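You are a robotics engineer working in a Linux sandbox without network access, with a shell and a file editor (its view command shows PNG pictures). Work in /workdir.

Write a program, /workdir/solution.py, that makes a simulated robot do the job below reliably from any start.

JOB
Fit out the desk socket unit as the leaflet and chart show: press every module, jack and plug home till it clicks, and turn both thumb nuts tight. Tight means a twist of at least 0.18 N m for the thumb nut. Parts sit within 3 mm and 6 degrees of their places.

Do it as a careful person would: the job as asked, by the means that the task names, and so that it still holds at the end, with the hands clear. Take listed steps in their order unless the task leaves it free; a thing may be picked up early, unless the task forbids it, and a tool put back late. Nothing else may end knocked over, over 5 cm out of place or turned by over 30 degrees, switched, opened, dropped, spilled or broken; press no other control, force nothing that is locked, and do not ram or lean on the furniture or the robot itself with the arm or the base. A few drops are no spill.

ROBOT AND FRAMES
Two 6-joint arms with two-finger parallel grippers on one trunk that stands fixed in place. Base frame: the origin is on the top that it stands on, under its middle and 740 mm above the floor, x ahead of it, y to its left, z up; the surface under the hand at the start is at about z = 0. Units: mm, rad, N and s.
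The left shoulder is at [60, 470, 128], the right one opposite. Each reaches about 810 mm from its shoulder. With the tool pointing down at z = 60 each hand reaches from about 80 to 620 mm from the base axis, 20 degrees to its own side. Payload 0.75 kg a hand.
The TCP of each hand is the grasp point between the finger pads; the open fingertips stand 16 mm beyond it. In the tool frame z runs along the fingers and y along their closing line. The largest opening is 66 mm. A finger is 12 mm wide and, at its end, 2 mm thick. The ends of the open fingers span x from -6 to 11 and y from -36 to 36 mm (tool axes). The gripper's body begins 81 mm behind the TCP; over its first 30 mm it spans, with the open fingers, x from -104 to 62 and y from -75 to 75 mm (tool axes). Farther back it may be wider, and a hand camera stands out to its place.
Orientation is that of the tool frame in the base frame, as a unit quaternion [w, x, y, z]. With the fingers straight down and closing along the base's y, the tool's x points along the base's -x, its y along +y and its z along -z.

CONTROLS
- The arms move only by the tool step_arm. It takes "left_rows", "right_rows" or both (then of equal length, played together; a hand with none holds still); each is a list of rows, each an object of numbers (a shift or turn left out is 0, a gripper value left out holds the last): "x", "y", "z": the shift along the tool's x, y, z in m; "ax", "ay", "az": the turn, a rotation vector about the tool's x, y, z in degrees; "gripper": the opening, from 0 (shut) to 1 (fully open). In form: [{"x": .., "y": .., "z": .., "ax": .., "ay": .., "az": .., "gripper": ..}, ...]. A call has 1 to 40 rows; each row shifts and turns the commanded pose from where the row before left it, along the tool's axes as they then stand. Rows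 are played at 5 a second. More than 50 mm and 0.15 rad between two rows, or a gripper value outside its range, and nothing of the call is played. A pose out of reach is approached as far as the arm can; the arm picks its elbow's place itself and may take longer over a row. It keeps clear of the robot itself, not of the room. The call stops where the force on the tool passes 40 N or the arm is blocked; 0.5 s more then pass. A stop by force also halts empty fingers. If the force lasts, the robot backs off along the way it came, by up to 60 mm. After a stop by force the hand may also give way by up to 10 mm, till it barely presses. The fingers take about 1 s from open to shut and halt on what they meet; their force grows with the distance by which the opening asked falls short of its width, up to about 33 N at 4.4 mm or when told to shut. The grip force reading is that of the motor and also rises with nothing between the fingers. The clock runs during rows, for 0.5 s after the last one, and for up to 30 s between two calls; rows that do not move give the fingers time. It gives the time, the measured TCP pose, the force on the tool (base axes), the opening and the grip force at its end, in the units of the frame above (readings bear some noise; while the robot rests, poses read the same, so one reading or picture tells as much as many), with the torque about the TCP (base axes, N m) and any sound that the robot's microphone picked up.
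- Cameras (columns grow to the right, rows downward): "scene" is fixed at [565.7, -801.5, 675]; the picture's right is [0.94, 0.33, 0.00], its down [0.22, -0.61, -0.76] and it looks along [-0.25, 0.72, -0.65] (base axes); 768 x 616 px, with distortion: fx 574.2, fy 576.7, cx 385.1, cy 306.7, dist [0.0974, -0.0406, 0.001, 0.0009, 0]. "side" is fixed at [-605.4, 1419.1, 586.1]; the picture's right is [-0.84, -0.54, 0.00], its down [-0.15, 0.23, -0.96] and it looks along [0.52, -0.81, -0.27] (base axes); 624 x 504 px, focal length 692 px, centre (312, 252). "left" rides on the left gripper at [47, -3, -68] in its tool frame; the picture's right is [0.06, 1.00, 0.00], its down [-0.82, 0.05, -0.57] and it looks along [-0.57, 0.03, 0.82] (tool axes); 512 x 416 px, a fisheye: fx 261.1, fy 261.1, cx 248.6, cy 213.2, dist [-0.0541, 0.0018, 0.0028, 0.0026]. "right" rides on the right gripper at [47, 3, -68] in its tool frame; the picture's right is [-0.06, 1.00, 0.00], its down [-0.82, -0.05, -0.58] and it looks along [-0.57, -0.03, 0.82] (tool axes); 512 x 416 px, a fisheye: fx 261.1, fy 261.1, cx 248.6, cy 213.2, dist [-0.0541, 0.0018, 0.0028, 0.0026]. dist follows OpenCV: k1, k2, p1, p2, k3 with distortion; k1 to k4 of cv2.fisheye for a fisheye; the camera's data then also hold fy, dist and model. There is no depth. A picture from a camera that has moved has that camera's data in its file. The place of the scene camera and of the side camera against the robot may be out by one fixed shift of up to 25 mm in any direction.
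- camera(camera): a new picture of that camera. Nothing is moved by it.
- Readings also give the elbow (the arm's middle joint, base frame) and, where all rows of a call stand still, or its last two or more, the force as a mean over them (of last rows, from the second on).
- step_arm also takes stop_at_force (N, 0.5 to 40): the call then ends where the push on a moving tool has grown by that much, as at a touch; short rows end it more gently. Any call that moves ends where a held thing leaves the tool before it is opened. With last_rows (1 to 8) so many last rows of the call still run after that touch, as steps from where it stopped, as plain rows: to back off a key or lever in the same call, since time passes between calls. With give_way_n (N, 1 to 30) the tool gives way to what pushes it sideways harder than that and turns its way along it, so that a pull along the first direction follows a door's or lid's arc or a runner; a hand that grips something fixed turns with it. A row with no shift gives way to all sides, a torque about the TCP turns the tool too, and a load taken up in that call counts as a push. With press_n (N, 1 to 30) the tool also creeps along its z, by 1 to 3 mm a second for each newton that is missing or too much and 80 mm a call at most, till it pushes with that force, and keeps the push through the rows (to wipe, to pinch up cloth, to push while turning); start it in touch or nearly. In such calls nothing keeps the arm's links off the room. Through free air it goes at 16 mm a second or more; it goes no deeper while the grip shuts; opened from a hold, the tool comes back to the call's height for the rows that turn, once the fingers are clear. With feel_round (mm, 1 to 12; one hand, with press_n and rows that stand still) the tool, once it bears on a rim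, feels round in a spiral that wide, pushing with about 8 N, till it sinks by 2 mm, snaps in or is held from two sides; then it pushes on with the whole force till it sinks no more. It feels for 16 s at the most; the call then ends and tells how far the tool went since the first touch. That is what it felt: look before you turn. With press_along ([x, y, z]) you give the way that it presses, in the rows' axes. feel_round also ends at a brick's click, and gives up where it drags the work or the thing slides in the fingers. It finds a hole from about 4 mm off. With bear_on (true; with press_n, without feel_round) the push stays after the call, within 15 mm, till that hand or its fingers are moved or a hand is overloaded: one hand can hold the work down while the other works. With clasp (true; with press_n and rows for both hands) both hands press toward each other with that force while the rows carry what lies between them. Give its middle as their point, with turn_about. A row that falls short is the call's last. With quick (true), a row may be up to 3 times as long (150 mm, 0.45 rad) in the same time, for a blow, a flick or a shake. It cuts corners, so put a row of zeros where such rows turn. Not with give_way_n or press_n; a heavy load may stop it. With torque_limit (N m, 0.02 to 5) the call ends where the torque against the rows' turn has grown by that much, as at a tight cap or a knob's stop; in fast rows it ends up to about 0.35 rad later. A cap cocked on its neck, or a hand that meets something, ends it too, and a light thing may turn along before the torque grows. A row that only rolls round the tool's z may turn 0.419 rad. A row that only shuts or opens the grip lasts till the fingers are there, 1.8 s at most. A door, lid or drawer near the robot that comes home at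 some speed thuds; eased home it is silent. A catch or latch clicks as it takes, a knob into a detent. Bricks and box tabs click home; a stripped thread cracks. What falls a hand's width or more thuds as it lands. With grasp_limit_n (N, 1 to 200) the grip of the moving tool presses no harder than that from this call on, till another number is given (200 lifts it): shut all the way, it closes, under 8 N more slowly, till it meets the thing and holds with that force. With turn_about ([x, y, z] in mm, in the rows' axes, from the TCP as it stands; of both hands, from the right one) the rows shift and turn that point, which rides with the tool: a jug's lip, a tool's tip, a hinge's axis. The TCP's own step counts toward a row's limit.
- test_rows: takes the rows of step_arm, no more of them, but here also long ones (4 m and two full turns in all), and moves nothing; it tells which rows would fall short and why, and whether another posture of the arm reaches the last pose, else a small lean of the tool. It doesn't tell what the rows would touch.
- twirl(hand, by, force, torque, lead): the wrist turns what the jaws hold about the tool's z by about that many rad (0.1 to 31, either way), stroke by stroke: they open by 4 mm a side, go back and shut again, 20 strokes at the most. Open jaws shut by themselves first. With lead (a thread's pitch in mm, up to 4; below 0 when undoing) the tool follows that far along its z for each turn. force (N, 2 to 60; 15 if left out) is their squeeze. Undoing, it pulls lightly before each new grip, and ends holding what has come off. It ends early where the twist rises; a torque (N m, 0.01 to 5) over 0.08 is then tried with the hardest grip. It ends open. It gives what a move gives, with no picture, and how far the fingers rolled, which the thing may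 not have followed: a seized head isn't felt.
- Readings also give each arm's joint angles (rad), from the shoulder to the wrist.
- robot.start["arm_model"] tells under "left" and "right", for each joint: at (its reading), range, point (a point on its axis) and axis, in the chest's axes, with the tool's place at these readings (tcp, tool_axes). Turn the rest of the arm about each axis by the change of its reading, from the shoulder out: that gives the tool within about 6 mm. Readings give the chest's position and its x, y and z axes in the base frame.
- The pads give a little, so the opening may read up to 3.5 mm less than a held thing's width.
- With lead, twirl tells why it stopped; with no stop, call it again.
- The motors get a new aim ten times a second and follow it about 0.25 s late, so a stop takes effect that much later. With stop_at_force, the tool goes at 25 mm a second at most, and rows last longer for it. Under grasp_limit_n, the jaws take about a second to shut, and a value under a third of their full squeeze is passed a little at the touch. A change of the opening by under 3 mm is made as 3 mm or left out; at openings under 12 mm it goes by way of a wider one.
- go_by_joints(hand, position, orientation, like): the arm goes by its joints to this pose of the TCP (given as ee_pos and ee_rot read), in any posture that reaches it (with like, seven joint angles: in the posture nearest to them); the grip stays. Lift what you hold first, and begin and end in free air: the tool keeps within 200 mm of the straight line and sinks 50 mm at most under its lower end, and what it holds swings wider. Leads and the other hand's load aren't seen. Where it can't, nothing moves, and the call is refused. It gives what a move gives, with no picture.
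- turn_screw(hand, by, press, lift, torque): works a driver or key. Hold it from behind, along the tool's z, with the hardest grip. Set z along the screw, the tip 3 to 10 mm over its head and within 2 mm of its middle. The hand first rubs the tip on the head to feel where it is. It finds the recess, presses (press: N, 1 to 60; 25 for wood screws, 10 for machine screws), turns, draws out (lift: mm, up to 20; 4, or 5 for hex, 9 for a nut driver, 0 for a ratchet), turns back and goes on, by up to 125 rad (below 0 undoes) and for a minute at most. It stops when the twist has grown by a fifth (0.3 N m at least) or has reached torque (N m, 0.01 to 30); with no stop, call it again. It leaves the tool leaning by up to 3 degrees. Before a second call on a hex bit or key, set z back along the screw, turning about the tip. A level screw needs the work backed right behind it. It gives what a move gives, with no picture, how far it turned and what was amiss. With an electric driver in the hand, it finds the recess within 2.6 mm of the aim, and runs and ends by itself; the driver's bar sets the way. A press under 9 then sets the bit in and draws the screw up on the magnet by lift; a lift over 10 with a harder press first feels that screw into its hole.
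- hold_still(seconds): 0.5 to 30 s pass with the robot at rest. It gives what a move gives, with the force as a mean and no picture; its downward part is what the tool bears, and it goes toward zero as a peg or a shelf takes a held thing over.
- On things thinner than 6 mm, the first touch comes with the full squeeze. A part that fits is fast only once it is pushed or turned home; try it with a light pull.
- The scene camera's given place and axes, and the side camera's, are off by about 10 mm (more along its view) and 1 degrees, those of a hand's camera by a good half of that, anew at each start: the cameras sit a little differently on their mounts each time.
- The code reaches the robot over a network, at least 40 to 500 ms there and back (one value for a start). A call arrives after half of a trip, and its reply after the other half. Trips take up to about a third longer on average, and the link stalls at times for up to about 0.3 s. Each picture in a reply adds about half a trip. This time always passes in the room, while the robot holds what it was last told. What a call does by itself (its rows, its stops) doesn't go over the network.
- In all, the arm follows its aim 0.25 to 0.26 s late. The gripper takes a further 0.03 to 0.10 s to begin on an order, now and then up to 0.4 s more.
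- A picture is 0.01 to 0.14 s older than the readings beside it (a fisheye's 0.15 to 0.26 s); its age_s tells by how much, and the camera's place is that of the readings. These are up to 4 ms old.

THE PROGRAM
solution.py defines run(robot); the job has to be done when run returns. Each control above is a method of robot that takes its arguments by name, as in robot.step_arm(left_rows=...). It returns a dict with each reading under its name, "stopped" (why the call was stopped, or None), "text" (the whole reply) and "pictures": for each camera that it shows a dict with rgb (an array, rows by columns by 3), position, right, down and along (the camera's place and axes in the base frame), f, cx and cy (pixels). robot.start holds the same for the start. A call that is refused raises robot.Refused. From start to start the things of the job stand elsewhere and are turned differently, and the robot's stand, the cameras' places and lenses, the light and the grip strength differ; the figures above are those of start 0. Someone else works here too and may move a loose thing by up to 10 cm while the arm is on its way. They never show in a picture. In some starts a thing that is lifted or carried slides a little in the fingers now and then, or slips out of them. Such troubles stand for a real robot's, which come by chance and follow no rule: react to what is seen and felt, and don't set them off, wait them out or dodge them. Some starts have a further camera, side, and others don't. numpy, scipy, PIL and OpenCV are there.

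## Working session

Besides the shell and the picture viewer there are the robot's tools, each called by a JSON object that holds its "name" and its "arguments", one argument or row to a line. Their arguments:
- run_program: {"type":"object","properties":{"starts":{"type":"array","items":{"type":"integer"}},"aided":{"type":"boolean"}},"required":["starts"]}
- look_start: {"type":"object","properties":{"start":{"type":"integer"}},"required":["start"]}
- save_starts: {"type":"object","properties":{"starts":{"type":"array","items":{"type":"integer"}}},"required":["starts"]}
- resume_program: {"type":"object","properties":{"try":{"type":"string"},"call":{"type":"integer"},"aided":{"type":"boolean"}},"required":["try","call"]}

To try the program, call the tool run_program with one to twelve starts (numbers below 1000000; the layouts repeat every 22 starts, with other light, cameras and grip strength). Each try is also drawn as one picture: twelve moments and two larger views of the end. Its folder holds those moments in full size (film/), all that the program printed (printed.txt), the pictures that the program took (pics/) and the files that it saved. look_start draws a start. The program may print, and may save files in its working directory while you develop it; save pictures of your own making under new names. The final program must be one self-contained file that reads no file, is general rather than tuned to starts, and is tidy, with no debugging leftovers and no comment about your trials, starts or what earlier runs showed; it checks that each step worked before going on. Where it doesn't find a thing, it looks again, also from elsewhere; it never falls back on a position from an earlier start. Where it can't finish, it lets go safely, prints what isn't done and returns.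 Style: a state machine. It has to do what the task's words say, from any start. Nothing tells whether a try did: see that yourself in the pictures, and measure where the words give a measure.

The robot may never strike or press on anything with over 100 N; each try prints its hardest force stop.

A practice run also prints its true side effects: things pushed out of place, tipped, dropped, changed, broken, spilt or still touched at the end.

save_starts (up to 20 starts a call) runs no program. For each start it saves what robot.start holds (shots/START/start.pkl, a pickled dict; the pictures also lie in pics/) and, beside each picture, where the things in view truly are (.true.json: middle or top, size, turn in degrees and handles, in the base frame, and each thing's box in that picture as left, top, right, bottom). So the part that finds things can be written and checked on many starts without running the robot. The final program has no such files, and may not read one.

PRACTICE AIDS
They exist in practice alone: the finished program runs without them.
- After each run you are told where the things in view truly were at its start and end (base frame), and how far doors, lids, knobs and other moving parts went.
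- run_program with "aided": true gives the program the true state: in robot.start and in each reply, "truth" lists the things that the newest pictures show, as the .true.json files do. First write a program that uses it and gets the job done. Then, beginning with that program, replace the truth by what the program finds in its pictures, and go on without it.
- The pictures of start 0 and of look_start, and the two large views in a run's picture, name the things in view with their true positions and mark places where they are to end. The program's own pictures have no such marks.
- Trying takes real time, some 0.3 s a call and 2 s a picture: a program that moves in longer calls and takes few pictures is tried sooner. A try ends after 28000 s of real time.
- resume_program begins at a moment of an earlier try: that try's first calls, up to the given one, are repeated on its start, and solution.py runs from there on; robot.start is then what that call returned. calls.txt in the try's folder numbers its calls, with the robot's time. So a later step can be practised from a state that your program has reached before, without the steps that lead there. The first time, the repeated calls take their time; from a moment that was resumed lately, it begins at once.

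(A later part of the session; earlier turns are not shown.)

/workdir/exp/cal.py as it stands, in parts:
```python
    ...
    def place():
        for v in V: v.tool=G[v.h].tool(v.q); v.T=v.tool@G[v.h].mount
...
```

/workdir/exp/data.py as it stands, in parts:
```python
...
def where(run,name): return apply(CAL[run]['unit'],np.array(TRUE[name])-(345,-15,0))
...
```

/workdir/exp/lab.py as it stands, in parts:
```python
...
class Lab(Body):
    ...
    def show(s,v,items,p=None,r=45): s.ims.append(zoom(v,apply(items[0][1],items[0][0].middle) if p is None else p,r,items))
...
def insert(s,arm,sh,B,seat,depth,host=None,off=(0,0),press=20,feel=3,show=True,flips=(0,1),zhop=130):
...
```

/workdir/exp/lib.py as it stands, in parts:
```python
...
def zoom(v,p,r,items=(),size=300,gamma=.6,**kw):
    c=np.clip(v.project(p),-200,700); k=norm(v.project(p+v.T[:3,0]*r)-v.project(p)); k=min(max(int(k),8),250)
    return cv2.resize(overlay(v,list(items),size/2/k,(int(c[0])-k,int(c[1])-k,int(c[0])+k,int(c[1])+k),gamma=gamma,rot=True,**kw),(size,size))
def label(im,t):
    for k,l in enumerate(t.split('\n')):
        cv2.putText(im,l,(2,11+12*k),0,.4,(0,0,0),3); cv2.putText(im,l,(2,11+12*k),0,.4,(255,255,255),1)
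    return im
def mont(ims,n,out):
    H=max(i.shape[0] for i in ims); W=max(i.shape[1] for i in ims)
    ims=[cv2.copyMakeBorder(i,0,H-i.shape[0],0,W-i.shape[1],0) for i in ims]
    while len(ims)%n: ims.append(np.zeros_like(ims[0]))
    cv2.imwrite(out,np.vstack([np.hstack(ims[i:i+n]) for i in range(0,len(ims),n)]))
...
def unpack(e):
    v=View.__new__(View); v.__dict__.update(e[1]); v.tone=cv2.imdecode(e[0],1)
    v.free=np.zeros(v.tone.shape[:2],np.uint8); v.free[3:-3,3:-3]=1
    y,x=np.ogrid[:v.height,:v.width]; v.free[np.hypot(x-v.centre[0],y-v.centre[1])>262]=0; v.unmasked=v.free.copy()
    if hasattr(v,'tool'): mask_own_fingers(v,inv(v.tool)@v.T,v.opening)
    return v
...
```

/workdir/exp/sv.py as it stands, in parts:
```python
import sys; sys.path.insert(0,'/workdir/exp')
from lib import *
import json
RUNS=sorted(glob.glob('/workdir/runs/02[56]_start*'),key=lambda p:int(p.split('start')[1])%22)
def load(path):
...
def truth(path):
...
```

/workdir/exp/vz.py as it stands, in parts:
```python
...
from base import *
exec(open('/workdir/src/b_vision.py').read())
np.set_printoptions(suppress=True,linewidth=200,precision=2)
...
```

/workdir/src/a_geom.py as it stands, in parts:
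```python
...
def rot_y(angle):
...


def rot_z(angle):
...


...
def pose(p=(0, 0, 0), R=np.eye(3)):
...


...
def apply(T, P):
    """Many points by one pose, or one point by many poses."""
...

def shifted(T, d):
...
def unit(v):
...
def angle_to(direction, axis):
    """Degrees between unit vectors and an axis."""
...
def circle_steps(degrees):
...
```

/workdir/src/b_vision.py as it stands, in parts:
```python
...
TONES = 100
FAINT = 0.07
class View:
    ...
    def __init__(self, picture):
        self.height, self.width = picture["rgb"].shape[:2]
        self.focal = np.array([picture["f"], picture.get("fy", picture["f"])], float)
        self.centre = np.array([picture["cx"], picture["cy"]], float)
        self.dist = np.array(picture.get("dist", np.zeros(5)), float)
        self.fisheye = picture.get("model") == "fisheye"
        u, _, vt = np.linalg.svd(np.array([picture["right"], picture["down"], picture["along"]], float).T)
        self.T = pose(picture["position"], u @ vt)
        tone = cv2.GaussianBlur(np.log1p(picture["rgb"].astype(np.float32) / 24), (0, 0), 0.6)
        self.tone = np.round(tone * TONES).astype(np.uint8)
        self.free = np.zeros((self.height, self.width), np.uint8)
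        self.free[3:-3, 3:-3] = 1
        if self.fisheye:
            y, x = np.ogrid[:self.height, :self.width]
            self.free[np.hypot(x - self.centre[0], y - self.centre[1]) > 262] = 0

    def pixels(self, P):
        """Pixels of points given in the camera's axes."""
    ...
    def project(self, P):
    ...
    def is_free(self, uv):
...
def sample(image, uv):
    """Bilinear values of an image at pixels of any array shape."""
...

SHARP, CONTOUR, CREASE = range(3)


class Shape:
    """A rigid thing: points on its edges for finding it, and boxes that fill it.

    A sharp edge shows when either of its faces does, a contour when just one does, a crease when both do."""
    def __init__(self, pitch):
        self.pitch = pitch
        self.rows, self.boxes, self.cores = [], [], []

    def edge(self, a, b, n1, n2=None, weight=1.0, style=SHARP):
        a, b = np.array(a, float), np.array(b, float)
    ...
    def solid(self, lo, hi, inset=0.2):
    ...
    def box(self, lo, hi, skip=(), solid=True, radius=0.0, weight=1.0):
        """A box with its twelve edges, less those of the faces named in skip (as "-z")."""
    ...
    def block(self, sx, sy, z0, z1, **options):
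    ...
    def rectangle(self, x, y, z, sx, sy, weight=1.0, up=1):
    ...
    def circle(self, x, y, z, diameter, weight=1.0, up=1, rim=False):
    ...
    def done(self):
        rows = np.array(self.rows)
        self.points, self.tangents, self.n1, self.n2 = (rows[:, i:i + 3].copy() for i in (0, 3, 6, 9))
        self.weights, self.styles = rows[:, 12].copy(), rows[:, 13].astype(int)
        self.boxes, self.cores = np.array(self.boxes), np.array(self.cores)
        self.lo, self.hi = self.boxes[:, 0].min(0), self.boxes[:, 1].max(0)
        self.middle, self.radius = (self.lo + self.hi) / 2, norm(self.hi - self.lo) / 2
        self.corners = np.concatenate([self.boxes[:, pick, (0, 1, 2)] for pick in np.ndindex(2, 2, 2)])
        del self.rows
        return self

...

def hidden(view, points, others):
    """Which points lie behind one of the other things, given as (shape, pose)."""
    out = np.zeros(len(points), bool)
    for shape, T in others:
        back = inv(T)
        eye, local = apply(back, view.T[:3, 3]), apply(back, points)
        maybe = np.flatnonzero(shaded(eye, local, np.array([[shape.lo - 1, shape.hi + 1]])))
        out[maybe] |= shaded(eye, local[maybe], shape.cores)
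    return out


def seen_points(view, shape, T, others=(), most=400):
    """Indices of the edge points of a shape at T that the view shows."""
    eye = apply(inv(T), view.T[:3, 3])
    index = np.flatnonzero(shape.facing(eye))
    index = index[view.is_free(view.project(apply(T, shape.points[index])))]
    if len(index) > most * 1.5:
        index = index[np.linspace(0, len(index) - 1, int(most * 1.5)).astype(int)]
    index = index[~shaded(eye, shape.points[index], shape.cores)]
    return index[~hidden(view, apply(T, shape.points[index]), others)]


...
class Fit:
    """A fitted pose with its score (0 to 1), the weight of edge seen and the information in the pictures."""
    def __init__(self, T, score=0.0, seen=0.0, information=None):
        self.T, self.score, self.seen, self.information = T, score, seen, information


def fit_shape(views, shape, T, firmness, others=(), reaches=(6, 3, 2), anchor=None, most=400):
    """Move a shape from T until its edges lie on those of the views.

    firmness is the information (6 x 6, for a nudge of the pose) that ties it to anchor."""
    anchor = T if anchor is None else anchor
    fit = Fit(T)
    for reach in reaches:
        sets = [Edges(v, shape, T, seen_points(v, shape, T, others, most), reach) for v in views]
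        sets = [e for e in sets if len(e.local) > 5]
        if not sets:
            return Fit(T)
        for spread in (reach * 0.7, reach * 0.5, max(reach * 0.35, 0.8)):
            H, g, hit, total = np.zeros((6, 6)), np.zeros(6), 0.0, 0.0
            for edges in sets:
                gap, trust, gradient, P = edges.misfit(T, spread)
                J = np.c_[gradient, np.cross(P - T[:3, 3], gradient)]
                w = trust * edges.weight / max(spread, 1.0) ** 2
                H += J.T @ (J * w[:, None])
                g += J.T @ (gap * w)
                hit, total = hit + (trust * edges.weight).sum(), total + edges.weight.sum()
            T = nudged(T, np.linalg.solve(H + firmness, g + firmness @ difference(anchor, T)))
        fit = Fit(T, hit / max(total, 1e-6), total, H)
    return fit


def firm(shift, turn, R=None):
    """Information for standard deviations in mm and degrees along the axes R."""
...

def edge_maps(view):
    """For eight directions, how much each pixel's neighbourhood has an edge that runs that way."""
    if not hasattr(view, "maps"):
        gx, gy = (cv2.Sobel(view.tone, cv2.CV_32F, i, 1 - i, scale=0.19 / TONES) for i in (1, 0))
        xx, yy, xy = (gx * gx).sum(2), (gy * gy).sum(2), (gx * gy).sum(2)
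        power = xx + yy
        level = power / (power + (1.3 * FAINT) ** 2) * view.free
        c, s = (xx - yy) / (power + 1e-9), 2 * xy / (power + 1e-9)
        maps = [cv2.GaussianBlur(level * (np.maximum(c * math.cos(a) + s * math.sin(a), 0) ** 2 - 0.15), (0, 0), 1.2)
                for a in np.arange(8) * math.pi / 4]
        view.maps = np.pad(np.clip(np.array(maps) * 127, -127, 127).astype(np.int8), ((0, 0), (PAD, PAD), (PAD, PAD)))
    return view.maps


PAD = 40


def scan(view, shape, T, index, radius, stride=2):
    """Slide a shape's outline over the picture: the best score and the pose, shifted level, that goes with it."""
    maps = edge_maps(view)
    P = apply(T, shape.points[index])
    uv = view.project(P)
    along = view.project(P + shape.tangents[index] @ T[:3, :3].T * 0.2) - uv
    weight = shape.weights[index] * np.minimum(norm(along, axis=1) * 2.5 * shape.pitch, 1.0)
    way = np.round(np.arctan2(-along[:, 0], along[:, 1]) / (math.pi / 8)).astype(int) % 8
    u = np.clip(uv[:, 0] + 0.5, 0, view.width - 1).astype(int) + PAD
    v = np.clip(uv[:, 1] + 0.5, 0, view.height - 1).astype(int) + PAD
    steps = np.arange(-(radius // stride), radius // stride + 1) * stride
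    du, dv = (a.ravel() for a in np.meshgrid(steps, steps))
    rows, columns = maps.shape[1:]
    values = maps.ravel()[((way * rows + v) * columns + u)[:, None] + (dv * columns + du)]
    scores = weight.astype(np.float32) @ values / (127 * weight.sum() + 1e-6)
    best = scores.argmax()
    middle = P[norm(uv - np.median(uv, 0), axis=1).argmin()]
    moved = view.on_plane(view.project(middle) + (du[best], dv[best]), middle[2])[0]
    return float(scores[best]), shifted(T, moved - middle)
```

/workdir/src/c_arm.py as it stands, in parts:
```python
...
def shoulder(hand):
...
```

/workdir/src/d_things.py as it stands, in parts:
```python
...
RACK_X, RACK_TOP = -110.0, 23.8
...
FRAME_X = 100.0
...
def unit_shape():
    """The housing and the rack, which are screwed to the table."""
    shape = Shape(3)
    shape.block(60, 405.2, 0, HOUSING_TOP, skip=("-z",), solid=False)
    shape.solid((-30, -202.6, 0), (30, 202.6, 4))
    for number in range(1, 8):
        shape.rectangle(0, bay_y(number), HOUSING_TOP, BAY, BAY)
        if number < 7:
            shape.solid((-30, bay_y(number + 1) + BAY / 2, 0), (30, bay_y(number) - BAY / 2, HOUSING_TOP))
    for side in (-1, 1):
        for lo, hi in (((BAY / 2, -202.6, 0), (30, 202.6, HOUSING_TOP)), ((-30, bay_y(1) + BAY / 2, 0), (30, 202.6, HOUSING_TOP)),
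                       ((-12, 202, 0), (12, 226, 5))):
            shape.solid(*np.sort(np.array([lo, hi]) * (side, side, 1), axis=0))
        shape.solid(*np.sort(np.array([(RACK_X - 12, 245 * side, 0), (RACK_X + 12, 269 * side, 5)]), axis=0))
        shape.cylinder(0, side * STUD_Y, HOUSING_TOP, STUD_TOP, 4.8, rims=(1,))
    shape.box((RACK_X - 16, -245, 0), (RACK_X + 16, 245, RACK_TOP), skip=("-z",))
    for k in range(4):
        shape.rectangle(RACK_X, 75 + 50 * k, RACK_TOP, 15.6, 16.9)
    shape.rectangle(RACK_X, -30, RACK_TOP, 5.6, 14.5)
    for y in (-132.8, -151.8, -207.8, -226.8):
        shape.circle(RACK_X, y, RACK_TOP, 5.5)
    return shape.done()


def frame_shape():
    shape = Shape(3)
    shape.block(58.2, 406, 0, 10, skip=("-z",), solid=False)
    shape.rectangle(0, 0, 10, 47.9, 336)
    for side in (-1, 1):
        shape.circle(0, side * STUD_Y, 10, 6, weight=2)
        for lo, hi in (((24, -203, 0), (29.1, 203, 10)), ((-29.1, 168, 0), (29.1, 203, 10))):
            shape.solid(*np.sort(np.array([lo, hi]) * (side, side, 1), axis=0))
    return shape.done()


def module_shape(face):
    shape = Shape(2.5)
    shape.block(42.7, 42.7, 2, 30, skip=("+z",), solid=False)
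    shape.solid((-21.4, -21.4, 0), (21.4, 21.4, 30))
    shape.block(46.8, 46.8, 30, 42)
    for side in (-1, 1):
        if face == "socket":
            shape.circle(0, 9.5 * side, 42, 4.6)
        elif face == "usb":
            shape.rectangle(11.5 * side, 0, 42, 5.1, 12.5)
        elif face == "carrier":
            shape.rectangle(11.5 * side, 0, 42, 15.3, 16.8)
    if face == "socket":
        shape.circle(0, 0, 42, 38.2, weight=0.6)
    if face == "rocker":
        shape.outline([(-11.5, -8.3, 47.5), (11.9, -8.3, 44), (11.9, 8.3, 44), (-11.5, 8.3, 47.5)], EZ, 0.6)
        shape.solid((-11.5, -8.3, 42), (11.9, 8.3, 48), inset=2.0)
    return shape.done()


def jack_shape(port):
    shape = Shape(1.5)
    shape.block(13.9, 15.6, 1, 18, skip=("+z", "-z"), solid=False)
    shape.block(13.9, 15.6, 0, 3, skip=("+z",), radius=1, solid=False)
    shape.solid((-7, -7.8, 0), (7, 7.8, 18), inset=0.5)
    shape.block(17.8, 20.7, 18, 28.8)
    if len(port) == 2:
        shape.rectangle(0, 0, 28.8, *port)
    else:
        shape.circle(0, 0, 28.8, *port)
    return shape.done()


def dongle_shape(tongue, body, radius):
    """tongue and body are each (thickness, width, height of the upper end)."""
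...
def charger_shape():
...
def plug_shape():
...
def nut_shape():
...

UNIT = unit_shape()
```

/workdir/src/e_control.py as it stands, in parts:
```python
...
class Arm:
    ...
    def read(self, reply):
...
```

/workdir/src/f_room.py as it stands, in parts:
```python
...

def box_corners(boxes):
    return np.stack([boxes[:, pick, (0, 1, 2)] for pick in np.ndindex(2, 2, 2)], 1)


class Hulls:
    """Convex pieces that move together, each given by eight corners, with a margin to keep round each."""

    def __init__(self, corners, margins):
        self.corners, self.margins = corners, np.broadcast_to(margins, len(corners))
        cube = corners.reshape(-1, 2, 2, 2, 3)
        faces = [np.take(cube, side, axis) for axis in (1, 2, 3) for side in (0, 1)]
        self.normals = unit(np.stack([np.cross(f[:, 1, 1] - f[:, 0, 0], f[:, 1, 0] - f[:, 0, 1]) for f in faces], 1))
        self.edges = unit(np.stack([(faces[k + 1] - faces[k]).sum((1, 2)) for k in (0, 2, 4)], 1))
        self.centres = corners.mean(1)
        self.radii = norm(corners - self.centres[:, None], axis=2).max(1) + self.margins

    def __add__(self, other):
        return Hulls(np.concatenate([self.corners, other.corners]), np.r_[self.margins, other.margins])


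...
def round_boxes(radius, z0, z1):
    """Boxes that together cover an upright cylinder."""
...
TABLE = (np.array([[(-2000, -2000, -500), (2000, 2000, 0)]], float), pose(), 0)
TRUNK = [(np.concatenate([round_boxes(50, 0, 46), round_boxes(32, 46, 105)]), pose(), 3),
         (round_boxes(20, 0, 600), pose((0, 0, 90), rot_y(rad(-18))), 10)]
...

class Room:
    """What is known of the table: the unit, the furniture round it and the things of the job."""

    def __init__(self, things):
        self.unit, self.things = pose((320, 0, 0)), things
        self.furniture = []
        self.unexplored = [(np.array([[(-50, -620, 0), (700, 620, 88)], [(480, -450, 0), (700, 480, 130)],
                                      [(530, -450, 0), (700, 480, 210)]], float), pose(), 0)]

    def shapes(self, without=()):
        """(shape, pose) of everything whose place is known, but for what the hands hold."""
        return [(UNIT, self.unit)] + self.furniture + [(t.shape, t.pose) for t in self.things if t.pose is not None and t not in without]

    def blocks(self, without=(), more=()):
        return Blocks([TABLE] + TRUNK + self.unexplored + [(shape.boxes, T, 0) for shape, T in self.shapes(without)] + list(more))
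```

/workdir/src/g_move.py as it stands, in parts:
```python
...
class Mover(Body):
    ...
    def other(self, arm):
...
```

```bash
cd /workdir; python - <<'EOF'
p='/workdir/src/b_vision.py'; s=open(p).read()
a=s.index('def edge_maps')
s=s[:a]+'''def edge_maps(view):
    """For eight directions, how much of an edge runs that way near each pixel of the picture at half size."""
    if view.maps is None:
        gx, gy = (cv2.Sobel(view.tone, cv2.CV_32F, i, 1 - i, scale=0.19 / TONES) for i in (1, 0))
        xx, yy, xy = (gx * gx).sum(2), (gy * gy).sum(2), (gx * gy).sum(2)
        power = xx + yy
        level = power / (power + (1.3 * FAINT) ** 2) * view.free
        c, s = (xx - yy) / (power + 1e-9), 2 * xy / (power + 1e-9)
        maps = [cv2.GaussianBlur(level * (np.maximum(c * math.cos(a) + s * math.sin(a), 0) ** 2 - 0.15), (0, 0), 1.2)[::2, ::2]
                for a in circle_steps(45)]
        view.maps = np.clip(np.array(maps) * 127, -127, 127).astype(np.int8)
    return view.maps


def scan(views, shape, T, shifts, others=(), most=70):
    """How well a shape's outline lies on the edges of the views at each of many shifts from T."""
    scores, total = np.zeros(len(shifts)), 1e-6
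    for view in views:
        maps, index = edge_maps(view), seen_points(view, shape, T, others, most)
        P = apply(T, shape.points[index])
        along = view.project(P + shape.tangents[index] @ T[:3, :3].T * 0.2) - view.project(P)
        weight = shape.weights[index] * np.minimum(norm(along, axis=1) * 2.5 * shape.pitch, 1.0)
        way = np.round(np.arctan2(-along[:, 0], along[:, 1]) / (math.pi / 8)).astype(int) % 8
        local, moves = (a.astype(np.float32) for a in (apply(inv(view.T), P), shifts @ view.T[:3, :3]))
        for i in range(0, len(shifts), 400):
            uv = (view.pixels(local + moves[i:i + 400, None]) / 2 + 0.5).astype(int)
            scores[i:i + 400] += maps[way, np.clip(uv[..., 1], 0, maps.shape[1] - 1), np.clip(uv[..., 0], 0, maps.shape[2] - 1)] @ weight
        total += 127 * weight.sum()
    return scores / total


def level_shifts(reach, step, reach_y=None):
    xs, ys = (np.arange(-(r // step), r // step + 1) * step for r in (reach, reach_y or reach))
    return np.stack(np.meshgrid(xs, ys, [0.0]), -1).reshape(-1, 3)


def best_starts(views, shape, poses, shifts, count, others=(), most=70, apart=4.0):
    """The few poses, unlike each other, that the scans of the given ones rate best."""
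    rated = []
    for T in poses:
        scores = scan(views, shape, T, shifts, others, most)
        rated += [(scores[i], shifted(T, shifts[i])) for i in np.argsort(-scores)[:1 + len(shifts) // 100]]
    starts = []
    for _, T in sorted(rated, key=lambda r: -r[0]):
        if len(starts) < count and all(np.abs(apply(T, shape.corners) - apply(S, shape.corners)).max() > apart for S in starts):
            starts.append(T)
    return starts


def best_fit(views, shape, starts, firmness, others=(), **options):
    return max((fit_shape(views, shape, T, firmness, others, **options) for T in starts), key=lambda fit: fit.score)


def turned(T, point, degrees):
    """T turned about the upright through a point, by each of some angles."""
    return pose(point, rot_z(rad(degrees))) @ pose(-np.asarray(point)) @ T


# ---------------------------------------------------------------- colours

# Red less green, blue less green and brightness, in logarithmic tones against the table's: each a mean and a spread.
COLOURS = {"table": ((0, 0, -0.1), (0.025, 0.028, 0.35)), "white": ((-0.035, 0.08, 0.12), (0.025, 0.03, 0.25)),
           "grey": ((-0.06, 0.125, -0.25), (0.025, 0.03, 0.25)), "black": ((-0.04, 0.1, -0.95), (0.03, 0.045, 0.35)),
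           "red": ((0.66, 0.05, -0.6), (0.18, 0.06, 0.3)), "yellow": ((0.14, -0.62, -0.15), (0.07, 0.24, 0.3)),
           "orange": ((0.46, -0.35, -0.3), (0.08, 0.16, 0.28)), "green": ((-0.5, -0.24, -0.48), (0.19, 0.12, 0.3)),
           "purple": ((0.21, 0.6, -0.32), (0.07, 0.16, 0.28))}
NEUTRAL = ("white", "grey", "black")


def tints(view, uv):
    tone = sample(view.tone, uv) / TONES
    return np.stack([tone[..., 0] - tone[..., 1], tone[..., 2] - tone[..., 1], tone.mean(-1)], -1)


def colour_shares(view, uv):
    """For pixels, how likely each colour is: a dict of arrays."""
    tint = tints(view, uv) - view.table
    odds = {name: np.exp(-0.5 * (((tint - mean) / spread) ** 2).sum(-1)) for name, (mean, spread) in COLOURS.items()}
    total = sum(odds.values()) + 0.003
    shares = {name: value / total for name, value in odds.items()}
    for name in ("white", "black"):
        shares[name] = shares[name] + 0.5 * odds["grey"] / total
    shares["grey"] = shares["grey"] + 0.4 * (odds["white"] + odds["black"]) / total
    return shares
'''
s=s.replace('''        self.free = np.zeros((self.height''','''        self.maps = None
        self.free = np.zeros((self.height''')
s=s.replace('''        self.rows, self.boxes, self.cores = [], [], []
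''','''        self.rows, self.boxes, self.cores = [], [], []
        self.face = self.marked = None
''')
s=s.replace('''        self.corners = np.concatenate([self.boxes[:, pick, (0, 1, 2)] for pick in np.ndindex(2, 2, 2)])
''','''        self.corners = box_corners(self.boxes).reshape(-1, 3)
        sizes = self.boxes[:, 1] - self.boxes[:, 0]
        pick = np.searchsorted(np.cumsum(sizes.prod(1)), (np.arange(60) + 0.5) / 60 * sizes.prod(1).sum())
        scatter = np.outer(np.arange(60), (0.8192, 0.6710, 0.5497)) % 1 - 0.5
        self.inner = self.boxes.mean(1)[pick] + scatter * np.maximum(sizes[pick] - 3, 0)
''')
s=s.replace('''SHARP, CONTOUR, CREASE = range(3)
''','''SHARP, CONTOUR, CREASE = range(3)


def box_corners(boxes):
    return np.stack([boxes[:, pick, (0, 1, 2)] for pick in np.ndindex(2, 2, 2)], 1)
''')
s=s.replace('''    if len(index) > most * 1.5:
        index = index[np.linspace(0, len(index) - 1, int(most * 1.5)).astype(int)]''','''    if len(index) > most:
        index = index[np.linspace(0, len(index) - 1, most).astype(int)]''').replace("others=(), most=400):\n    \"\"\"Indices","others=(), most=600):\n    \"\"\"Indices").replace("anchor=None, most=400)","anchor=None, most=600)")
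s=s.replace('''    out = np.zeros(len(points), bool)
    for shape, T in others:
        back = inv(T)
''','''    out = np.zeros(len(points), bool)
    for shape, T in in_sight(view, points, others):
        back = inv(T)
''')
s=s.replace('''def hidden(view''','''def in_sight(view, points, others):
    """Those of the other things, given as (shape, pose), that are near the lines from the camera to the points."""
    if not len(points) or not others:
        return []
    middle, eye = points.mean(0), view.T[:3, 3]
    line = middle - eye
    centres = np.array([T[:3, :3] @ shape.middle + T[:3, 3] for shape, T in others]) - eye
    off = norm(centres - np.clip(centres @ line / (line @ line), 0, 1)[:, None] * line, axis=1) - norm(points - middle, axis=1).max()
    return [other for other, distance in zip(others, off) if distance < other[0].radius]


def hidden(view''')
s=s.replace('''"""Which points lie behind one of the other things, given as (shape, pose)."""''','''"""Which points lie behind one of the other things."""''')
open(p,'w').write(s)

p='/workdir/src/f_room.py'; s=open(p).read()
a=s.index('def box_corners'); b=s.index('class Hulls'); s=s[:a]+s[b:]
a=s.index('TRUNK = ['); b=s.index('class Room')
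s=s[:a]+'''TRUNK = [(solid_shape(np.concatenate([round_boxes(53, 0, 48), round_boxes(35, 48, 108)])), pose()),
         (solid_shape(round_boxes(30, 0, 600)), pose((0, 0, 90), rot_y(rad(-18))))]
TRUNK += [(solid_shape(np.concatenate([round_boxes(107, 0, 10), round_boxes(73, 10, 85), round_boxes(58, 85, 160),
                                       [[(-200, -55, 0), (-70, 55, 75)]]])), pose(shoulder(hand) * (1, 1, 0))) for hand in HANDS]


'''+s[b:]
s=s.replace("return [(UNIT, self.unit)] + self.furniture +","return [(UNIT, self.unit)] + TRUNK + self.furniture +").replace("[TABLE] + TRUNK + self.unexplored","[TABLE] + self.unexplored")
open(p,'w').write(s)

p='/workdir/src/d_things.py'; s=open(p).read()
s=s.replace('''    shape.box((RACK_X - 16''','''    shape.solid((FRAME_X - 26, -172, 0), (FRAME_X + 26, 172, 5))
    for side in (-1, 1):
        shape.solid((FRAME_X - 26, side * 135 - 7, 0), (FRAME_X + 26, side * 135 + 7, 12))
        shape.solid((FRAME_X - 12, side * 184 - 12, 0), (FRAME_X + 12, side * 184 + 12, 5))
    shape.box((RACK_X - 16''').replace("The housing and the rack, which","The housing, the rack and the frame's stand, which")
s=s.replace('''def frame_shape():''','''def solid_shape(boxes):
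    """A shape that only stands in the way."""
    shape = Shape(1000)
    for lo, hi in boxes:
        shape.box(lo, hi)
    return shape.done()


def board_shape(width, length):
    """A leaning board: x runs up its face and z stands out of it."""
    shape = Shape(4)
    shape.edge((0, -width / 2, 0), (0, width / 2, 0), EZ)
    for side in (-1, 1):
        shape.edge((0, side * width / 2, 0), (length * 0.6, side * width / 2, 0), EZ)
    shape.solid((-2, -width / 2 - 3, -120), (length, width / 2 + 3, 3), inset=4)
    return shape.done()


def frame_shape():''')
a=s.index('def module_shape'); b=s.index('def jack_shape')
s=s[:a]+'''def module_shape(face):
    shape = Shape(2.5)
    shape.block(42.7, 42.7, 2, 30, skip=("+z",), solid=False)
    shape.solid((-21.4, -21.4, 0), (21.4, 21.4, 30))
    shape.block(46.8, 46.8, 30, 42)
    x, y, sx, sy = {"socket": (0, 9.5, 4.6, 4.6), "usb": (11.5, 0, 5.1, 12.5), "carrier": (11.5, 0, 15.3, 16.8),
                    "rocker": (0, 0, 23.4, 16.6), "blank": (0, 0, 0, 0)}[face]
    shape.face = level_shifts(15, 1.5) + (0, 0, 42)
    shape.marked = (np.abs(np.abs(shape.face[:, :2]) - (x, y)) < (sx / 2, sy / 2)).all(1)
    for side in (-1, 1):
        if face == "socket":
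            shape.circle(0, y * side, 42, sx)
        elif face in ("usb", "carrier"):
            shape.rectangle(x * side, 0, 42, sx, sy)
    if face == "socket":
        shape.circle(0, 0, 42, 38.2, weight=0.6)
    if face == "rocker":
        shape.rectangle(0, 0, 45.5, sx, sy, 0.4)
        shape.solid((-sx / 2, -sy / 2, 42), (sx / 2, sy / 2, 48), inset=2.9)
        shape.face[shape.marked, 2] = 45.5
    return shape.done()


'''+s[b:]
s=s.replace('''UNIT = unit_shape()
''','''UNIT = unit_shape()
BOARDS = ((board_shape(420, 310), 215), (board_shape(340, 220), -210))
BOARD_LEAN = rad(59)
''')
open(p,'w').write(s)
EOF
cat > src/e_parts.py <<'EOF'


# ---------------------------------------------------------------- the job's things

def tipped(axis, degrees):
    return rot(axis, rad(degrees))


UPRIGHT, OVERTURNED = np.eye(3), tipped(0, 180)


class Thing:
    """One loose part.

    rests are the ways that it can lie, the usual one first; turns is how often it looks alike in a full turn about its z."""

    def __init__(self, name, shape, colour, rests, turns=2):
        self.name, self.shape, self.colour, self.rests, self.turns = name, shape, colour, rests, turns
        self.pose, self.slot = None, None

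    def resting(self, R):
        """Its pose when it lies in the way R with its middle over the origin."""
        return pose(np.r_[-(R @ self.shape.middle)[:2], -(self.shape.corners @ R[2]).min()], R)

    @property
    def middle(self):
        return apply(self.pose, self.shape.middle)


def make_things():
    things = []
    for name, face, colour in (("switch", "rocker", "black"), ("white socket", "socket", "white"), ("red socket", "socket", "red"),
                               ("charging module", "usb", "grey"), ("black carrier", "carrier", "black"),
                               ("white carrier", "carrier", "white"), ("blank module", "blank", "grey")):
        things.append(Thing(name, module_shape(face), colour, (UPRIGHT, tipped(0, 86), tipped(1, 86), OVERTURNED), 4 if face == "blank" else 2))
    for colour, port in (("purple", (4.8, 14.5)), ("green", (6.0,)), ("yellow", (11, 12)), ("orange", (11, 12))):
        things.append(Thing(colour + " jack", jack_shape(port), colour, (tipped(1, 84), tipped(0, 82), UPRIGHT, OVERTURNED)))
    things.append(Thing("top frame", frame_shape(), None, (UPRIGHT,)))
    for name in ("left nut", "right nut"):
        things.append(Thing(name, nut_shape(), "yellow", (UPRIGHT, tipped(0, 90)), 24))
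    flat = (tipped(1, 90), tipped(0, 90), OVERTURNED)
    things.append(Thing("safety plug", plug_shape(), "yellow", (UPRIGHT, tipped(1, 48), tipped(1, 135), tipped(0, 70), OVERTURNED)))
    things.append(Thing("charger", charger_shape(), "black", flat))
    things.append(Thing("memory stick", dongle_shape((4.3, 11.5, 9), (9, 18, 49), 2), "red", flat))
    things[-1].slot = pose((RACK_X, 20, 15))
    things.append(Thing("receiver", dongle_shape((4.3, 11.5, 10), (8, 15.8, 31), 2), "white", flat))
    things.append(Thing("video dongle", dongle_shape((4.2, 14, 9), (12, 28, 69), 2), "black", flat))
    things[-1].slot = pose((RACK_X, -80, 15))
    return things
EOF
git mv src/e_control.py src/e_rcontrol.py 2>/dev/null || mv src/e_control.py src/e_rcontrol.py
cat > src/h_find.py <<'EOF'


# ---------------------------------------------------------------- finding things in pictures

GRID = 4.0
GROUND = np.stack(np.meshgrid(np.arange(-70, 640, GRID), np.arange(-660, 661, GRID), [0.0], indexing="ij"), -1)[:, :, 0]


def terrain(points, shapes):
    """The height of what is known under points of the table."""
    height = np.zeros(points.shape[:-1])
    for shape, T in shapes:
        if T[2, 2] > 0.99:
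            local = apply(inv(T), points)[..., :2]
            for lo, hi in shape.boxes:
                inside = ((local > lo[:2]) & (local < hi[:2])).all(-1)
                height[inside] = np.maximum(height[inside], T[2, 3] + hi[2])
    return height


def shown(view, points, others):
    """Which points the view shows."""
    out = view.is_free(view.project(points))
    out[out] = ~hidden(view, points[out], others)
    return out


def read_table(view, room):
    """Note the table's tint in a view: all colours are told against it."""
    points = level_shifts(220, 12, 480) + (230, 0, 1)
    points = points[norm(points - view.T[:3, 3], axis=1) < 380]
    points = points[shown(view, points, room.shapes())]
    if len(points) > 40:
        room.table_tints[view.hand] = np.median(tints(view, view.project(points)), 0)
    view.table = room.table_tints[view.hand]


def good_views(views, point, others, count):
    """The nearest views that show a point, from unlike sides."""
    around = point + np.array([(0, 0, 0), (9, 0, 3), (-9, 0, 3), (0, 9, 3), (0, -9, 3)])
    costs = {}
    for view in views:
        if norm(view.T[:3, 3] - point) < 420:
            share = shown(view, around, others).mean()
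            if share > 0.3:
                costs[view] = norm(view.T[:3, 3] - point) / share ** 0.7 * (1 + (norm(view.project(point) - view.centre) / 330) ** 4)
    chosen = []
    while costs and len(chosen) < count:
        chosen.append(min(costs, key=costs.get))
        side = unit(chosen[-1].T[:3, 3] - point)
        costs = {v: c * (1 + 0.3 * math.exp(-(angle_to(unit(v.T[:3, 3] - point), side) / 25) ** 2))
                 for v, c in costs.items() if v is not chosen[-1]}
    return chosen


class Votes:
    """Over the table: how much the views agree that there is something of each colour just above what is known."""

    def __init__(self, views, others):
        self.ground = terrain(GROUND, others)
        points = GROUND + EZ * (self.ground[..., None] + 5)
        self.maps = {name: np.zeros(self.ground.shape) for name in COLOURS}
        total = np.full(self.ground.shape, 0.05)
        for view in views:
            distance = norm(points - view.T[:3, 3], axis=2)
            seen = distance < 420
            seen[seen] = shown(view, points[seen], others)
            weight = (250 / np.maximum(distance[seen], 150)) ** 3
            total[seen] += weight
            for name, share in colour_shares(view, view.project(points[seen])).items():
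                self.maps[name][seen] += share * weight
        for name in self.maps:
            self.maps[name] /= total
        self.covered = total > 0.6

    def erase(self, shape, T):
        outline = (apply(T, shape.corners)[:, 1::-1] - GROUND[0, 0, 1::-1]) / GRID
        hull = cv2.convexHull(np.round(outline).astype(np.int32))
        for votes in self.maps.values():
            cv2.fillConvexPoly(votes, hull, 0)
            cv2.polylines(votes, [hull], True, 0, 3)

    def spots(self, colour, size, count):
        """The likeliest places for a thing of a colour and about a size: points on what it would lie on."""
        votes = self.maps[colour] * np.where(self.ground > 0, 0.5 if colour in NEUTRAL else 1, 1)
        inner = cv2.GaussianBlur(votes, (0, 0), size / 4 / GRID)
        rating = inner - 0.9 * cv2.GaussianBlur(votes, (0, 0), size / 1.3 / GRID)
        peaks = np.argwhere((rating == cv2.dilate(rating, np.ones((7, 7)))) & (rating > 0.07))
        peaks = peaks[np.argsort(-rating[tuple(peaks.T)])][:count]
        return [GROUND[i, j] + EZ * np.median(self.ground[max(i - 1, 0):i + 2, max(j - 1, 0):j + 2]) for i, j in peaks]


def looks(views, thing, T, others):
    """How well a thing at T has its colour in the views, less what is amiss in the marks of its face."""
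    shape, shares, errors = thing.shape, [], []
    for view in views:
        inner = apply(T, shape.inner)
        shares.append(colour_shares(view, view.project(inner[shown(view, inner, others)]))[thing.colour])
        if shape.face is not None and T[:3, 2] @ unit(view.T[:3, 3] - T[:3, 3]) > 0.5:
            face = apply(T, shape.face)
            seen = shown(view, face, others)
            if seen.mean() > 0.7:
                tone = sample(view.tone, view.project(face[seen])) / TONES
                plain = np.median(tone[~shape.marked[seen]], 0)
                errors.append(np.abs(np.clip(np.abs(tone - plain).max(1) / 0.25 - 0.8, 0, 1) - shape.marked[seen]))
    shares = np.concatenate(shares)
    return (min(shares.mean() / 0.6, 1) if len(shares) else 0) - (3 * np.concatenate(errors).mean() if errors else 0)


def about_middle(information, thing, T):
    """Firmness that is given for the thing's middle, for its origin."""
    carry = np.eye(6)
    carry[:3, 3:] = np.cross(np.eye(3), T[:3, :3] @ thing.shape.middle).T
    return carry.T @ information @ carry


def settle(views, thing, starts, others, reaches=(6, 4, 2.5)):
    """Fit a thing from several starts, as lying flat or, where that is clearly better, as leaning. Sets the fit's merit."""
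    fits = []
    for start in starts:
        flat = fit_shape(views, thing.shape, start, about_middle(firm((5, 5, 0.4), (0.7, 0.7, 10)), thing, start), others, reaches, most=250)
        leaning = fit_shape(views, thing.shape, flat.T, about_middle(firm(4, 9), thing, start), others, reaches, start, most=250)
        for fit, handicap in ((flat, 0), (leaning, 0.04)):
            fit.merit = fit.score - handicap + 0.4 * (looks(views, thing, fit.T, others) - 1) if fit.seen > 15 else 0
            fits.append(fit)
    return max(fits, key=lambda fit: fit.merit)


SURE, LIKELY = 0.62, 0.45


def examine(views, thing, spot, others):
    """The best fit of a thing that lies about a spot."""
    views, best = good_views(views, spot + EZ * 8, others, 4), Fit(None)
    others = [(shape, T) for shape, T in others if norm(apply(T, shape.middle) - spot) < shape.radius + 130]
    for k, R in enumerate(thing.rests):
        if not views or best.merit > SURE or (k == 1 and best.merit < 0.1):
            break
        span = 360 / thing.turns if abs(R[2, 2]) > 0.99 else 360
        poses = pose(spot, rot_z(rad(np.arange(0, span, 12.0 if span > 20 else span)))) @ thing.resting(R)
        starts = best_starts(views[:3], thing.shape, poses, level_shifts(10, 2.5), 3, others)
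        fit = settle(views, thing, starts, others)
        fit.merit -= 0.03 * (k > 0)
        best = max(best, fit, key=lambda f: f.merit)
    return best


def find_things(views, things, room, enough=LIKELY):
    """Give a pose to those of the things that the views show."""
    for thing in things:
        thing.pose = None
    for thing in things:
        if thing.slot is not None:
            T, others = room.unit @ thing.slot, room.shapes()
            near = good_views(views, apply(T, thing.shape.middle), others, 4)
            fit = settle(near, thing, [T], others) if near else Fit(None)
            thing.merit = fit.merit
            if fit.merit > LIKELY:
                thing.pose = fit.T
    votes = Votes(views, room.shapes([t for t in room.things if not t.firm]))
    for thing in room.things:
        if thing.pose is not None and not thing.firm:
            votes.erase(thing.shape, thing.pose)
    for large, colour in itertools.product((True, False), COLOURS):
        group = [t for t in things if t.pose is None and t.colour == colour and (t.shape.face is not None) == large]
        if not group:
            continue
        size = 45 if large else min(t.shape.radius for t in group) * 1.2
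        spots, others, rated = votes.spots(colour, size, len(group) + 4), room.shapes(), []
        for spot in spots:
            rated += [(examine(views, thing, spot, others), thing) for thing in group]
            sure = share_out([r for r in rated if r[0].merit > SURE])
            if len(sure) == len(group):
                break
        for fit, thing in share_out([r for r in rated if r[0].merit > enough]):
            thing.pose, thing.merit = fit.T, fit.merit
            votes.erase(thing.shape, fit.T)


def share_out(rated):
    """Of pairs of fit and thing, the best, with no thing twice and no two in one place."""
    kept = []
    for fit, thing in sorted(rated, key=lambda r: -r[0].merit - r[1].shape.radius / 300):
        middle = apply(fit.T, thing.shape.middle)
        if all(thing is not t and norm(middle - apply(f.T, t.shape.middle)) > 0.5 * (t.shape.radius + thing.shape.radius) for f, t in kept):
            kept.append((fit, thing))
    return kept


def find_boards(views, room):
    """The two boards that lean behind the frame."""
    room.furniture = []
    for shape, y in BOARDS:
        T = room.unit @ pose((190, y, 1), rot_y(-BOARD_LEAN))
        near = [v for v in views if shown(v, apply(T, shape.points), room.shapes()).mean() > 0.35]
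        near = sorted(near, key=lambda v: norm(v.T[:3, 3] - T[:3, 3]))[:5]
        starts = best_starts(near, shape, turned(T, T[:3, 3], np.arange(-14, 15, 2)), level_shifts(60, 4), 8, room.shapes(), 60, 12)
        fit = best_fit(near, shape, starts, firm((10, 10, 1), (0.5, 2, 4)), room.shapes(), reaches=(8, 5, 3), most=150)
        room.furniture.append((shape, fit.T if fit.score > 0.4 else shifted(T, -40 * EX)))
        room.scores.append(fit.score)


def find_frame(views, frame, room, around, reach, turn):
    frame.pose, others = None, room.shapes([frame])
    near = [v for y in (-140, 140) for v in good_views(views, apply(around, (0, y, 14)), others, 2)]
    starts = best_starts(near, frame.shape, turned(around, around[:3, 3], np.arange(-turn, turn + 1, 2)), level_shifts(reach, 3), 4, others, 90)
    fit = best_fit(near, frame.shape, starts, firm((8, 8, 4), (3, 3, 3)), others, reaches=(8, 5, 3, 2), most=300)
    frame.merit = fit.score
    if fit.score > LIKELY:
        frame.pose = fit.T
EOF
python - <<'EOF'
p='/workdir/src/b_vision.py'; s=open(p).read()
s=s.replace("self.T, self.score, self.seen, self.information = T, score, seen, information","self.T, self.score, self.seen, self.information, self.merit = T, score, seen, information, 0.0")
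open(p,'w').write(s)
p='/workdir/src/f_room.py'; s=open(p).read()
s=s.replace("        self.furniture = []\n","        self.furniture, self.table_tints, self.scores = [], {}, []\n")
open(p,'w').write(s)
p='/workdir/src/e_parts.py'; s=open(p).read()
s=s.replace("self.pose, self.slot = None, None","self.pose, self.slot, self.firm, self.merit = None, None, False, 0.0")
s=s.replace('''frame_shape(), None, (UPRIGHT,)))
''','''frame_shape(), None, (UPRIGHT,)))
    things[-1].firm = True
''')
open(p,'w').write(s)
p='/workdir/exp/lib.py'; s=open(p).read()
s=s.replace("v.tone=cv2.imdecode(e[0],1)","v.tone=cv2.imdecode(e[0],1); v.maps=None")
open(p,'w').write(s)
EOF
cat > exp/det.py <<'EOF'
import sys; sys.path.insert(0,'/workdir/exp')
from sv import *
NAME={'switch':'switch','socket':'socket','charging':'charging','carrier':'carrier','blank':'blank','purple':'video jack','green':'audio','yellow':'network','orange':'network','frame':'frame','charger':'phone','stick':'stick','receiver':'receiver','video dongle':'video dongle'}
def one(r,show=True):
    V,U=load(r); room=Room(make_things()); room.unit=U; t0=time.process_time()
    for v in V: read_table(v,room)
    frame=[t for t in room.things if t.firm][0]; find_frame(V,frame,room,U@pose((100,0,12)),15,4); t1=time.process_time()
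    find_boards(V,room); t2=time.process_time()
    find_things(V,[t for t in room.things if t is not frame],room); t3=time.process_time()
    tr=truth(r); fr=[e for e in tr if 'frame' in e['name']][0]; off=U[:3,3]-(np.round((np.array(fr['centre'])+5)/50)*50-5)*(1,0,0)+(100,0,0)-(0,fr['centre'][1],0)
    out=[]; ims=[]
    for t in room.things:
        if t.pose is None: out.append('%s MISSING'%t.name); continue
        k=[v for n,v in NAME.items() if n in t.name]; c=[e for e in tr if k and k[0] in e['name']]
        d=min([norm(np.array(e['centre'])+off-t.middle) for e in c] or [0])
        if d>4 or t.merit<.62: out.append('%s m%.2f d%.1f'%(t.name,t.merit,d))
        if not t.firm: g=good_views(V,t.middle,room.shapes([t]),1); ims.append(label(zoom(g[0],t.middle,max(t.shape.radius*1.2,25),[(t.shape,t.pose)],size=110),'%.2f'%t.merit))
    print(r[14:],'%.1f %.1f %.1f s'%(t1-t0,t2-t1,t3-t2),np.array(room.scores),[np.r_[T[:2,3]-U[:2,3],np.degrees(np.arctan2(-T[0,1],T[1,1])),np.degrees(np.arccos(T[2,2]))].round().tolist() for _,T in room.furniture],'|','; '.join(out),flush=True)
    pickle.dump(dict(U=U,furn=[T for _,T in room.furniture],poses={t.name:t.pose for t in room.things}),open(r+'/found.pkl','wb'))
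    return ims
if __name__=='__main__':
    ims=[]
    for r in RUNS:
        if len(sys.argv)<2 or r.split('start')[1] in sys.argv[1:]: ims+=one(r)
    mont(ims,9,'/workdir/v/det%s.png'%sys.argv[1:2][0] if sys.argv[1:] else '/workdir/v/det.png')
EOF
export OMP_NUM_THREADS=1; python exp/det.py 1 2 25 4 5 & python exp/det.py 28 7 30 10 35; wait
```

```text
025_start1 0.3 1.0 33.3 s [0.52 0.76] [[167.0, 214.0, -4.0, 61.0], [205.0, -222.0, 5.0, 60.0]] | switch m0.50 d2.4; white socket MISSING; red socket m0.61 d2.6; charging module m0.46 d2.5; white carrier MISSING; blank module m0.58 d1.8; green jack m0.57 d2.0; yellow jack m0.61 d1.7; orange jack m0.55 d1.3; left nut m0.59 d0.0; right nut m0.56 d0.0; safety plug m0.53 d0.0; receiver MISSING
026_start28 0.4 1.1 38.5 s [0.64 0.69] [[189.0, 214.0, -2.0, 61.0], [155.0, -245.0, -0.0, 59.0]] | switch MISSING; white socket MISSING; red socket m0.52 d1.3; charging module m0.62 d2.1; black carrier m0.53 d2.2; blank module m0.56 d2.5; green jack m0.58 d1.4; orange jack m0.61 d1.1; right nut m0.59 d0.0; safety plug m0.56 d0.0; charger m0.61 d2.0; receiver m0.49 d0.8; video dongle m0.58 d0.8
026_start2 0.4 1.5 39.2 s [0.68 0.64] [[177.0, 209.0, 2.0, 61.0], [195.0, -225.0, -3.0, 64.0]] | switch MISSING; white socket MISSING; red socket m0.45 d0.8; charging module m0.52 d1.2; black carrier m0.56 d0.6; blank module m0.50 d0.9; purple jack m0.58 d0.5; yellow jack m0.58 d0.7; orange jack m0.53 d1.5; left nut m0.54 d0.0; right nut m0.51 d0.0; safety plug m0.58 d0.0; charger MISSING; receiver m0.45 d0.9; video dongle m0.52 d0.8
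026_start7 0.4 1.6 37.2 s [0.59 0.68] [[187.0, 207.0, -1.0, 61.0], [178.0, -264.0, -10.0, 60.0]] | switch MISSING; white socket m0.49 d0.8; red socket MISSING; charging module m0.61 d0.5; black carrier m0.52 d0.5; white carrier m0.61 d0.6; blank module m0.56 d0.3; yellow jack m0.62 d0.5; left nut m0.56 d0.0; right nut m0.54 d0.0; safety plug MISSING; charger m0.59 d0.6; receiver MISSING; video dongle m0.58 d0.3
026_start30 0.4 1.4 39.5 s [0.55 0.61] [[169.0, 206.0, -2.0, 63.0], [180.0, -232.0, -1.0, 58.0]] | switch MISSING; white socket MISSING; red socket m0.45 d3.5; charging module m0.50 d1.4; black carrier MISSING; white carrier MISSING; blank module m0.48 d3.3; green jack m0.58 d2.9; yellow jack m0.59 d1.1; orange jack m0.57 d2.2; left nut m0.61 d0.0; right nut m0.50 d0.0; safety plug m0.54 d0.0; charger m0.56 d3.3; memory stick m0.61 d1.3; receiver m0.53 d516.1; video dongle m0.56 d1.1
026_start25 0.4 1.5 44.8 s [0.78 0.59] [[181.0, 257.0, -3.0, 63.0], [173.0, -258.0, -1.0, 60.0]] | switch MISSING; white socket m0.56 d2.0; red socket m0.54 d0.9; black carrier m0.51 d1.6; white carrier m0.58 d1.7; blank module m0.55 d2.0; purple jack m0.59 d0.5; yellow jack m0.60 d0.7; left nut m0.52 d0.0; right nut m0.50 d0.0; safety plug m0.57 d0.0; charger m0.56 d0.5; memory stick m0.55 d0.4; receiver m0.50 d0.6; video dongle m0.55 d0.4
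026_start4 0.4 1.5 39.8 s [0.61 0.44] [[177.0, 203.0, -0.0, 58.0], [174.0, -251.0, 3.0, 60.0]] | switch MISSING; white socket MISSING; red socket m0.53 d1.2; charging module MISSING; black carrier m0.61 d0.8; white carrier MISSING; blank module m0.47 d1.8; purple jack m0.50 d1.5; green jack m0.58 d1.7; yellow jack m0.51 d1.9; orange jack m0.46 d1.2; right nut m0.59 d0.0; safety plug m0.58 d0.0; charger m0.62 d0.5; memory stick m0.54 d0.4; receiver m0.55 d1.6; video dongle m0.57 d0.7
025_start5 0.4 1.6 37.3 s [0.77 0.72] [[184.0, 200.0, 0.0, 58.0], [197.0, -210.0, 4.0, 62.0]] | switch m0.46 d0.5; white socket MISSING; red socket m0.54 d1.1; charging module m0.57 d0.8; black carrier m0.48 d0.5; white carrier m0.61 d0.6; blank module m0.53 d0.7; left nut m0.54 d0.0; right nut m0.50 d0.0; safety plug m0.54 d0.0; charger m0.60 d0.7; receiver m0.56 d0.4; video dongle m0.56 d0.4Traceback (most recent call last):
  File "/workdir/exp/det.py", line 24, in <module>
    if len(sys.argv)<2 or r.split('start')[1] in sys.argv[1:]: ims+=one(r)
                                                                    ~~~^^^
  File "/workdir/exp/det.py", line 17, in one
    if not t.firm: g=good_views(V,t.middle,room.shapes([t]),1); ims.append(label(zoom(g[0],t.middle,max(t.shape.radius*1.2,25),[(t.shape,t.pose)],size=110),'%.2f'%t.merit))
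                                                                                      ~^^^
IndexError: list index out of range
```

```bash
cd /workdir; cat > /tmp/a.py <<'EOF'
import sys; sys.path.insert(0,'/workdir/exp')
from sv import *
r='/workdir/runs/026_start30'
V,U=load(r); room=Room(make_things()); room.unit=U
for v in V: read_table(v,room)
d=pickle.load(open(r+'/found.pkl','rb')); room.furniture=[(b[0],T) for b,T in zip(BOARDS,d['furn'])]
off=U[:3,3]-(345,-15,0); ims=[]
for name,p in (('switch',(275,-157)),('white socket',(345,360)),('black carrier',(225,-442)),('white carrier',(123,205)),('receiver',(132,-314)),('blank module',(191,339))):
    t=[t for t in room.things if t.name==name][0]; t.rests=t.rests[:1]; spot=np.r_[p,0]+off; o=room.shapes()
    f=examine(V,t,spot,o); W=good_views(V,spot+8*EZ,o,4)
    print(name,'%.2f %.2f'%(f.score,f.merit),[('%.2f'%looks([v],t,f.T,o),'%.2f'%fit_shape([v],t.shape,f.T,firm(1.5,.3),reaches=(3,2.5)).score) for v in W],f.T[:3,3]-spot)
    ims+=[zoom(v,apply(f.T,t.shape.middle),max(t.shape.radius*1.2,25),[(t.shape,f.T)],size=150) for v in W]
mont(ims,8,'/workdir/v/a.png')
EOF
python /tmp/a.py
```

```text
switch 0.47 0.31 [('0.29', '0.43'), ('0.70', '0.69'), ('0.59', '0.52'), ('0.53', '0.46')] [ 0.64 -0.59  0.12]
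white socket 0.44 0.42 [('0.96', '0.45'), ('0.97', '0.55'), ('0.93', '0.47'), ('0.88', '0.48')] [-2.71 -0.31  0.45]
black carrier 0.51 0.41 [('0.70', '0.78'), ('0.81', '0.40')] [ 3.61 -1.48  0.2 ]
white carrier 0.42 0.32 [('1.00', '0.51'), ('0.98', '0.46'), ('0.64', '0.49'), ('0.52', '0.38')] [-1.95 -1.16 -0.16]
receiver 0.40 0.40 [('1.00', '0.36'), ('1.00', '0.48'), ('1.00', '0.47'), ('1.00', '0.43')] [ -7.99 -13.07   3.67]
blank module 0.48 0.48 [('1.00', '0.49'), ('1.00', '0.56'), ('1.00', '0.55'), ('1.00', '0.50')] [-3.21 -0.76  0.18]
```

View /workdir/v/a.png

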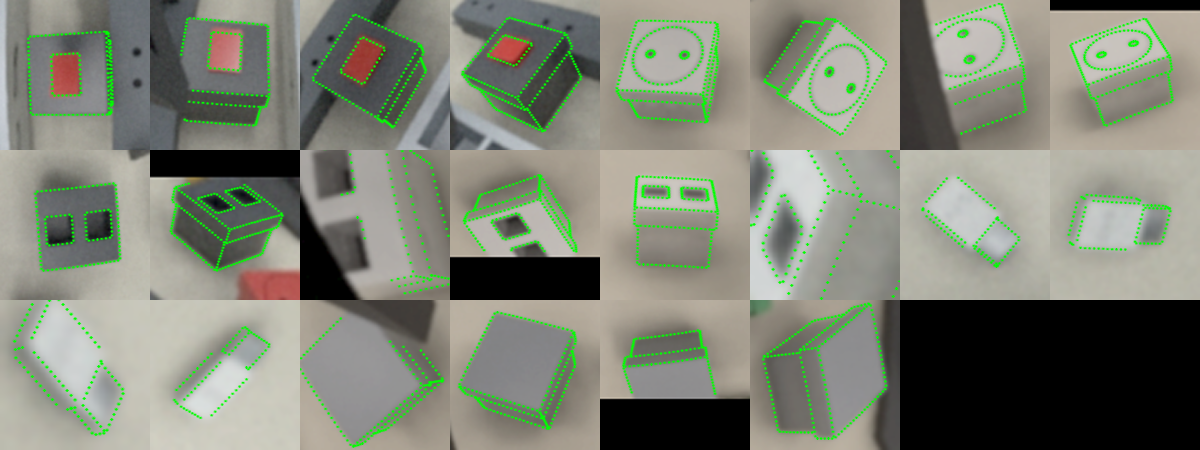

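```bash
cd /workdir; cat > /tmp/a.py <<'EOF'
import sys; sys.path.insert(0,'/workdir/exp')
from sv import *
for r in RUNS:
    d=pickle.load(open(r+'/survey.pkl','rb')); out=[]
    for hand in HANDS:
        L=[]
        for e in [e for e in d['views'] if e[1]['hand']==hand][::3]:
            v=unpack(e); uv=np.random.default_rng(0).uniform((60,30),(450,260),(3000,2)); uv=uv[v.is_free(uv)]
            pr=lambda d:sum(sample(v.tone,uv+(s,d)) for s in (-1.2,0,1.2))/3/TONES
            sl=norm(pr(.75)-pr(-.75),axis=1); L.append(np.percentile(sl,[25,50,99]))
        out.append(np.mean(L,0)*100)
    print(r[14:],*out)
EOF
python /tmp/a.py
```

```text
025_start1 [ 1.13  2.14 52.07] [ 0.62  1.4  64.87]
026_start2 [ 0.83  1.74 52.25] [ 1.28  2.5  49.92]
026_start25 [ 0.78  1.71 52.73] [ 0.9   1.86 55.77]
026_start4 [ 0.82  1.87 48.72] [ 1.22  2.39 59.07]
025_start5 [ 1.01  2.08 65.92] [ 0.92  1.83 64.68]
026_start28 [ 0.88  1.78 55.29] [ 1.11  2.2  56.03]
026_start7 [ 1.36  2.53 54.05] [ 1.23  2.41 53.8 ]
026_start30 [ 0.84  1.78 47.13] [ 1.1   2.06 46.16]
026_start10 [ 0.95  1.83 49.89] [ 1.17  2.34 69.18]
026_start35 [ 0.8   1.71 55.36] [ 0.97  1.96 53.95]
```

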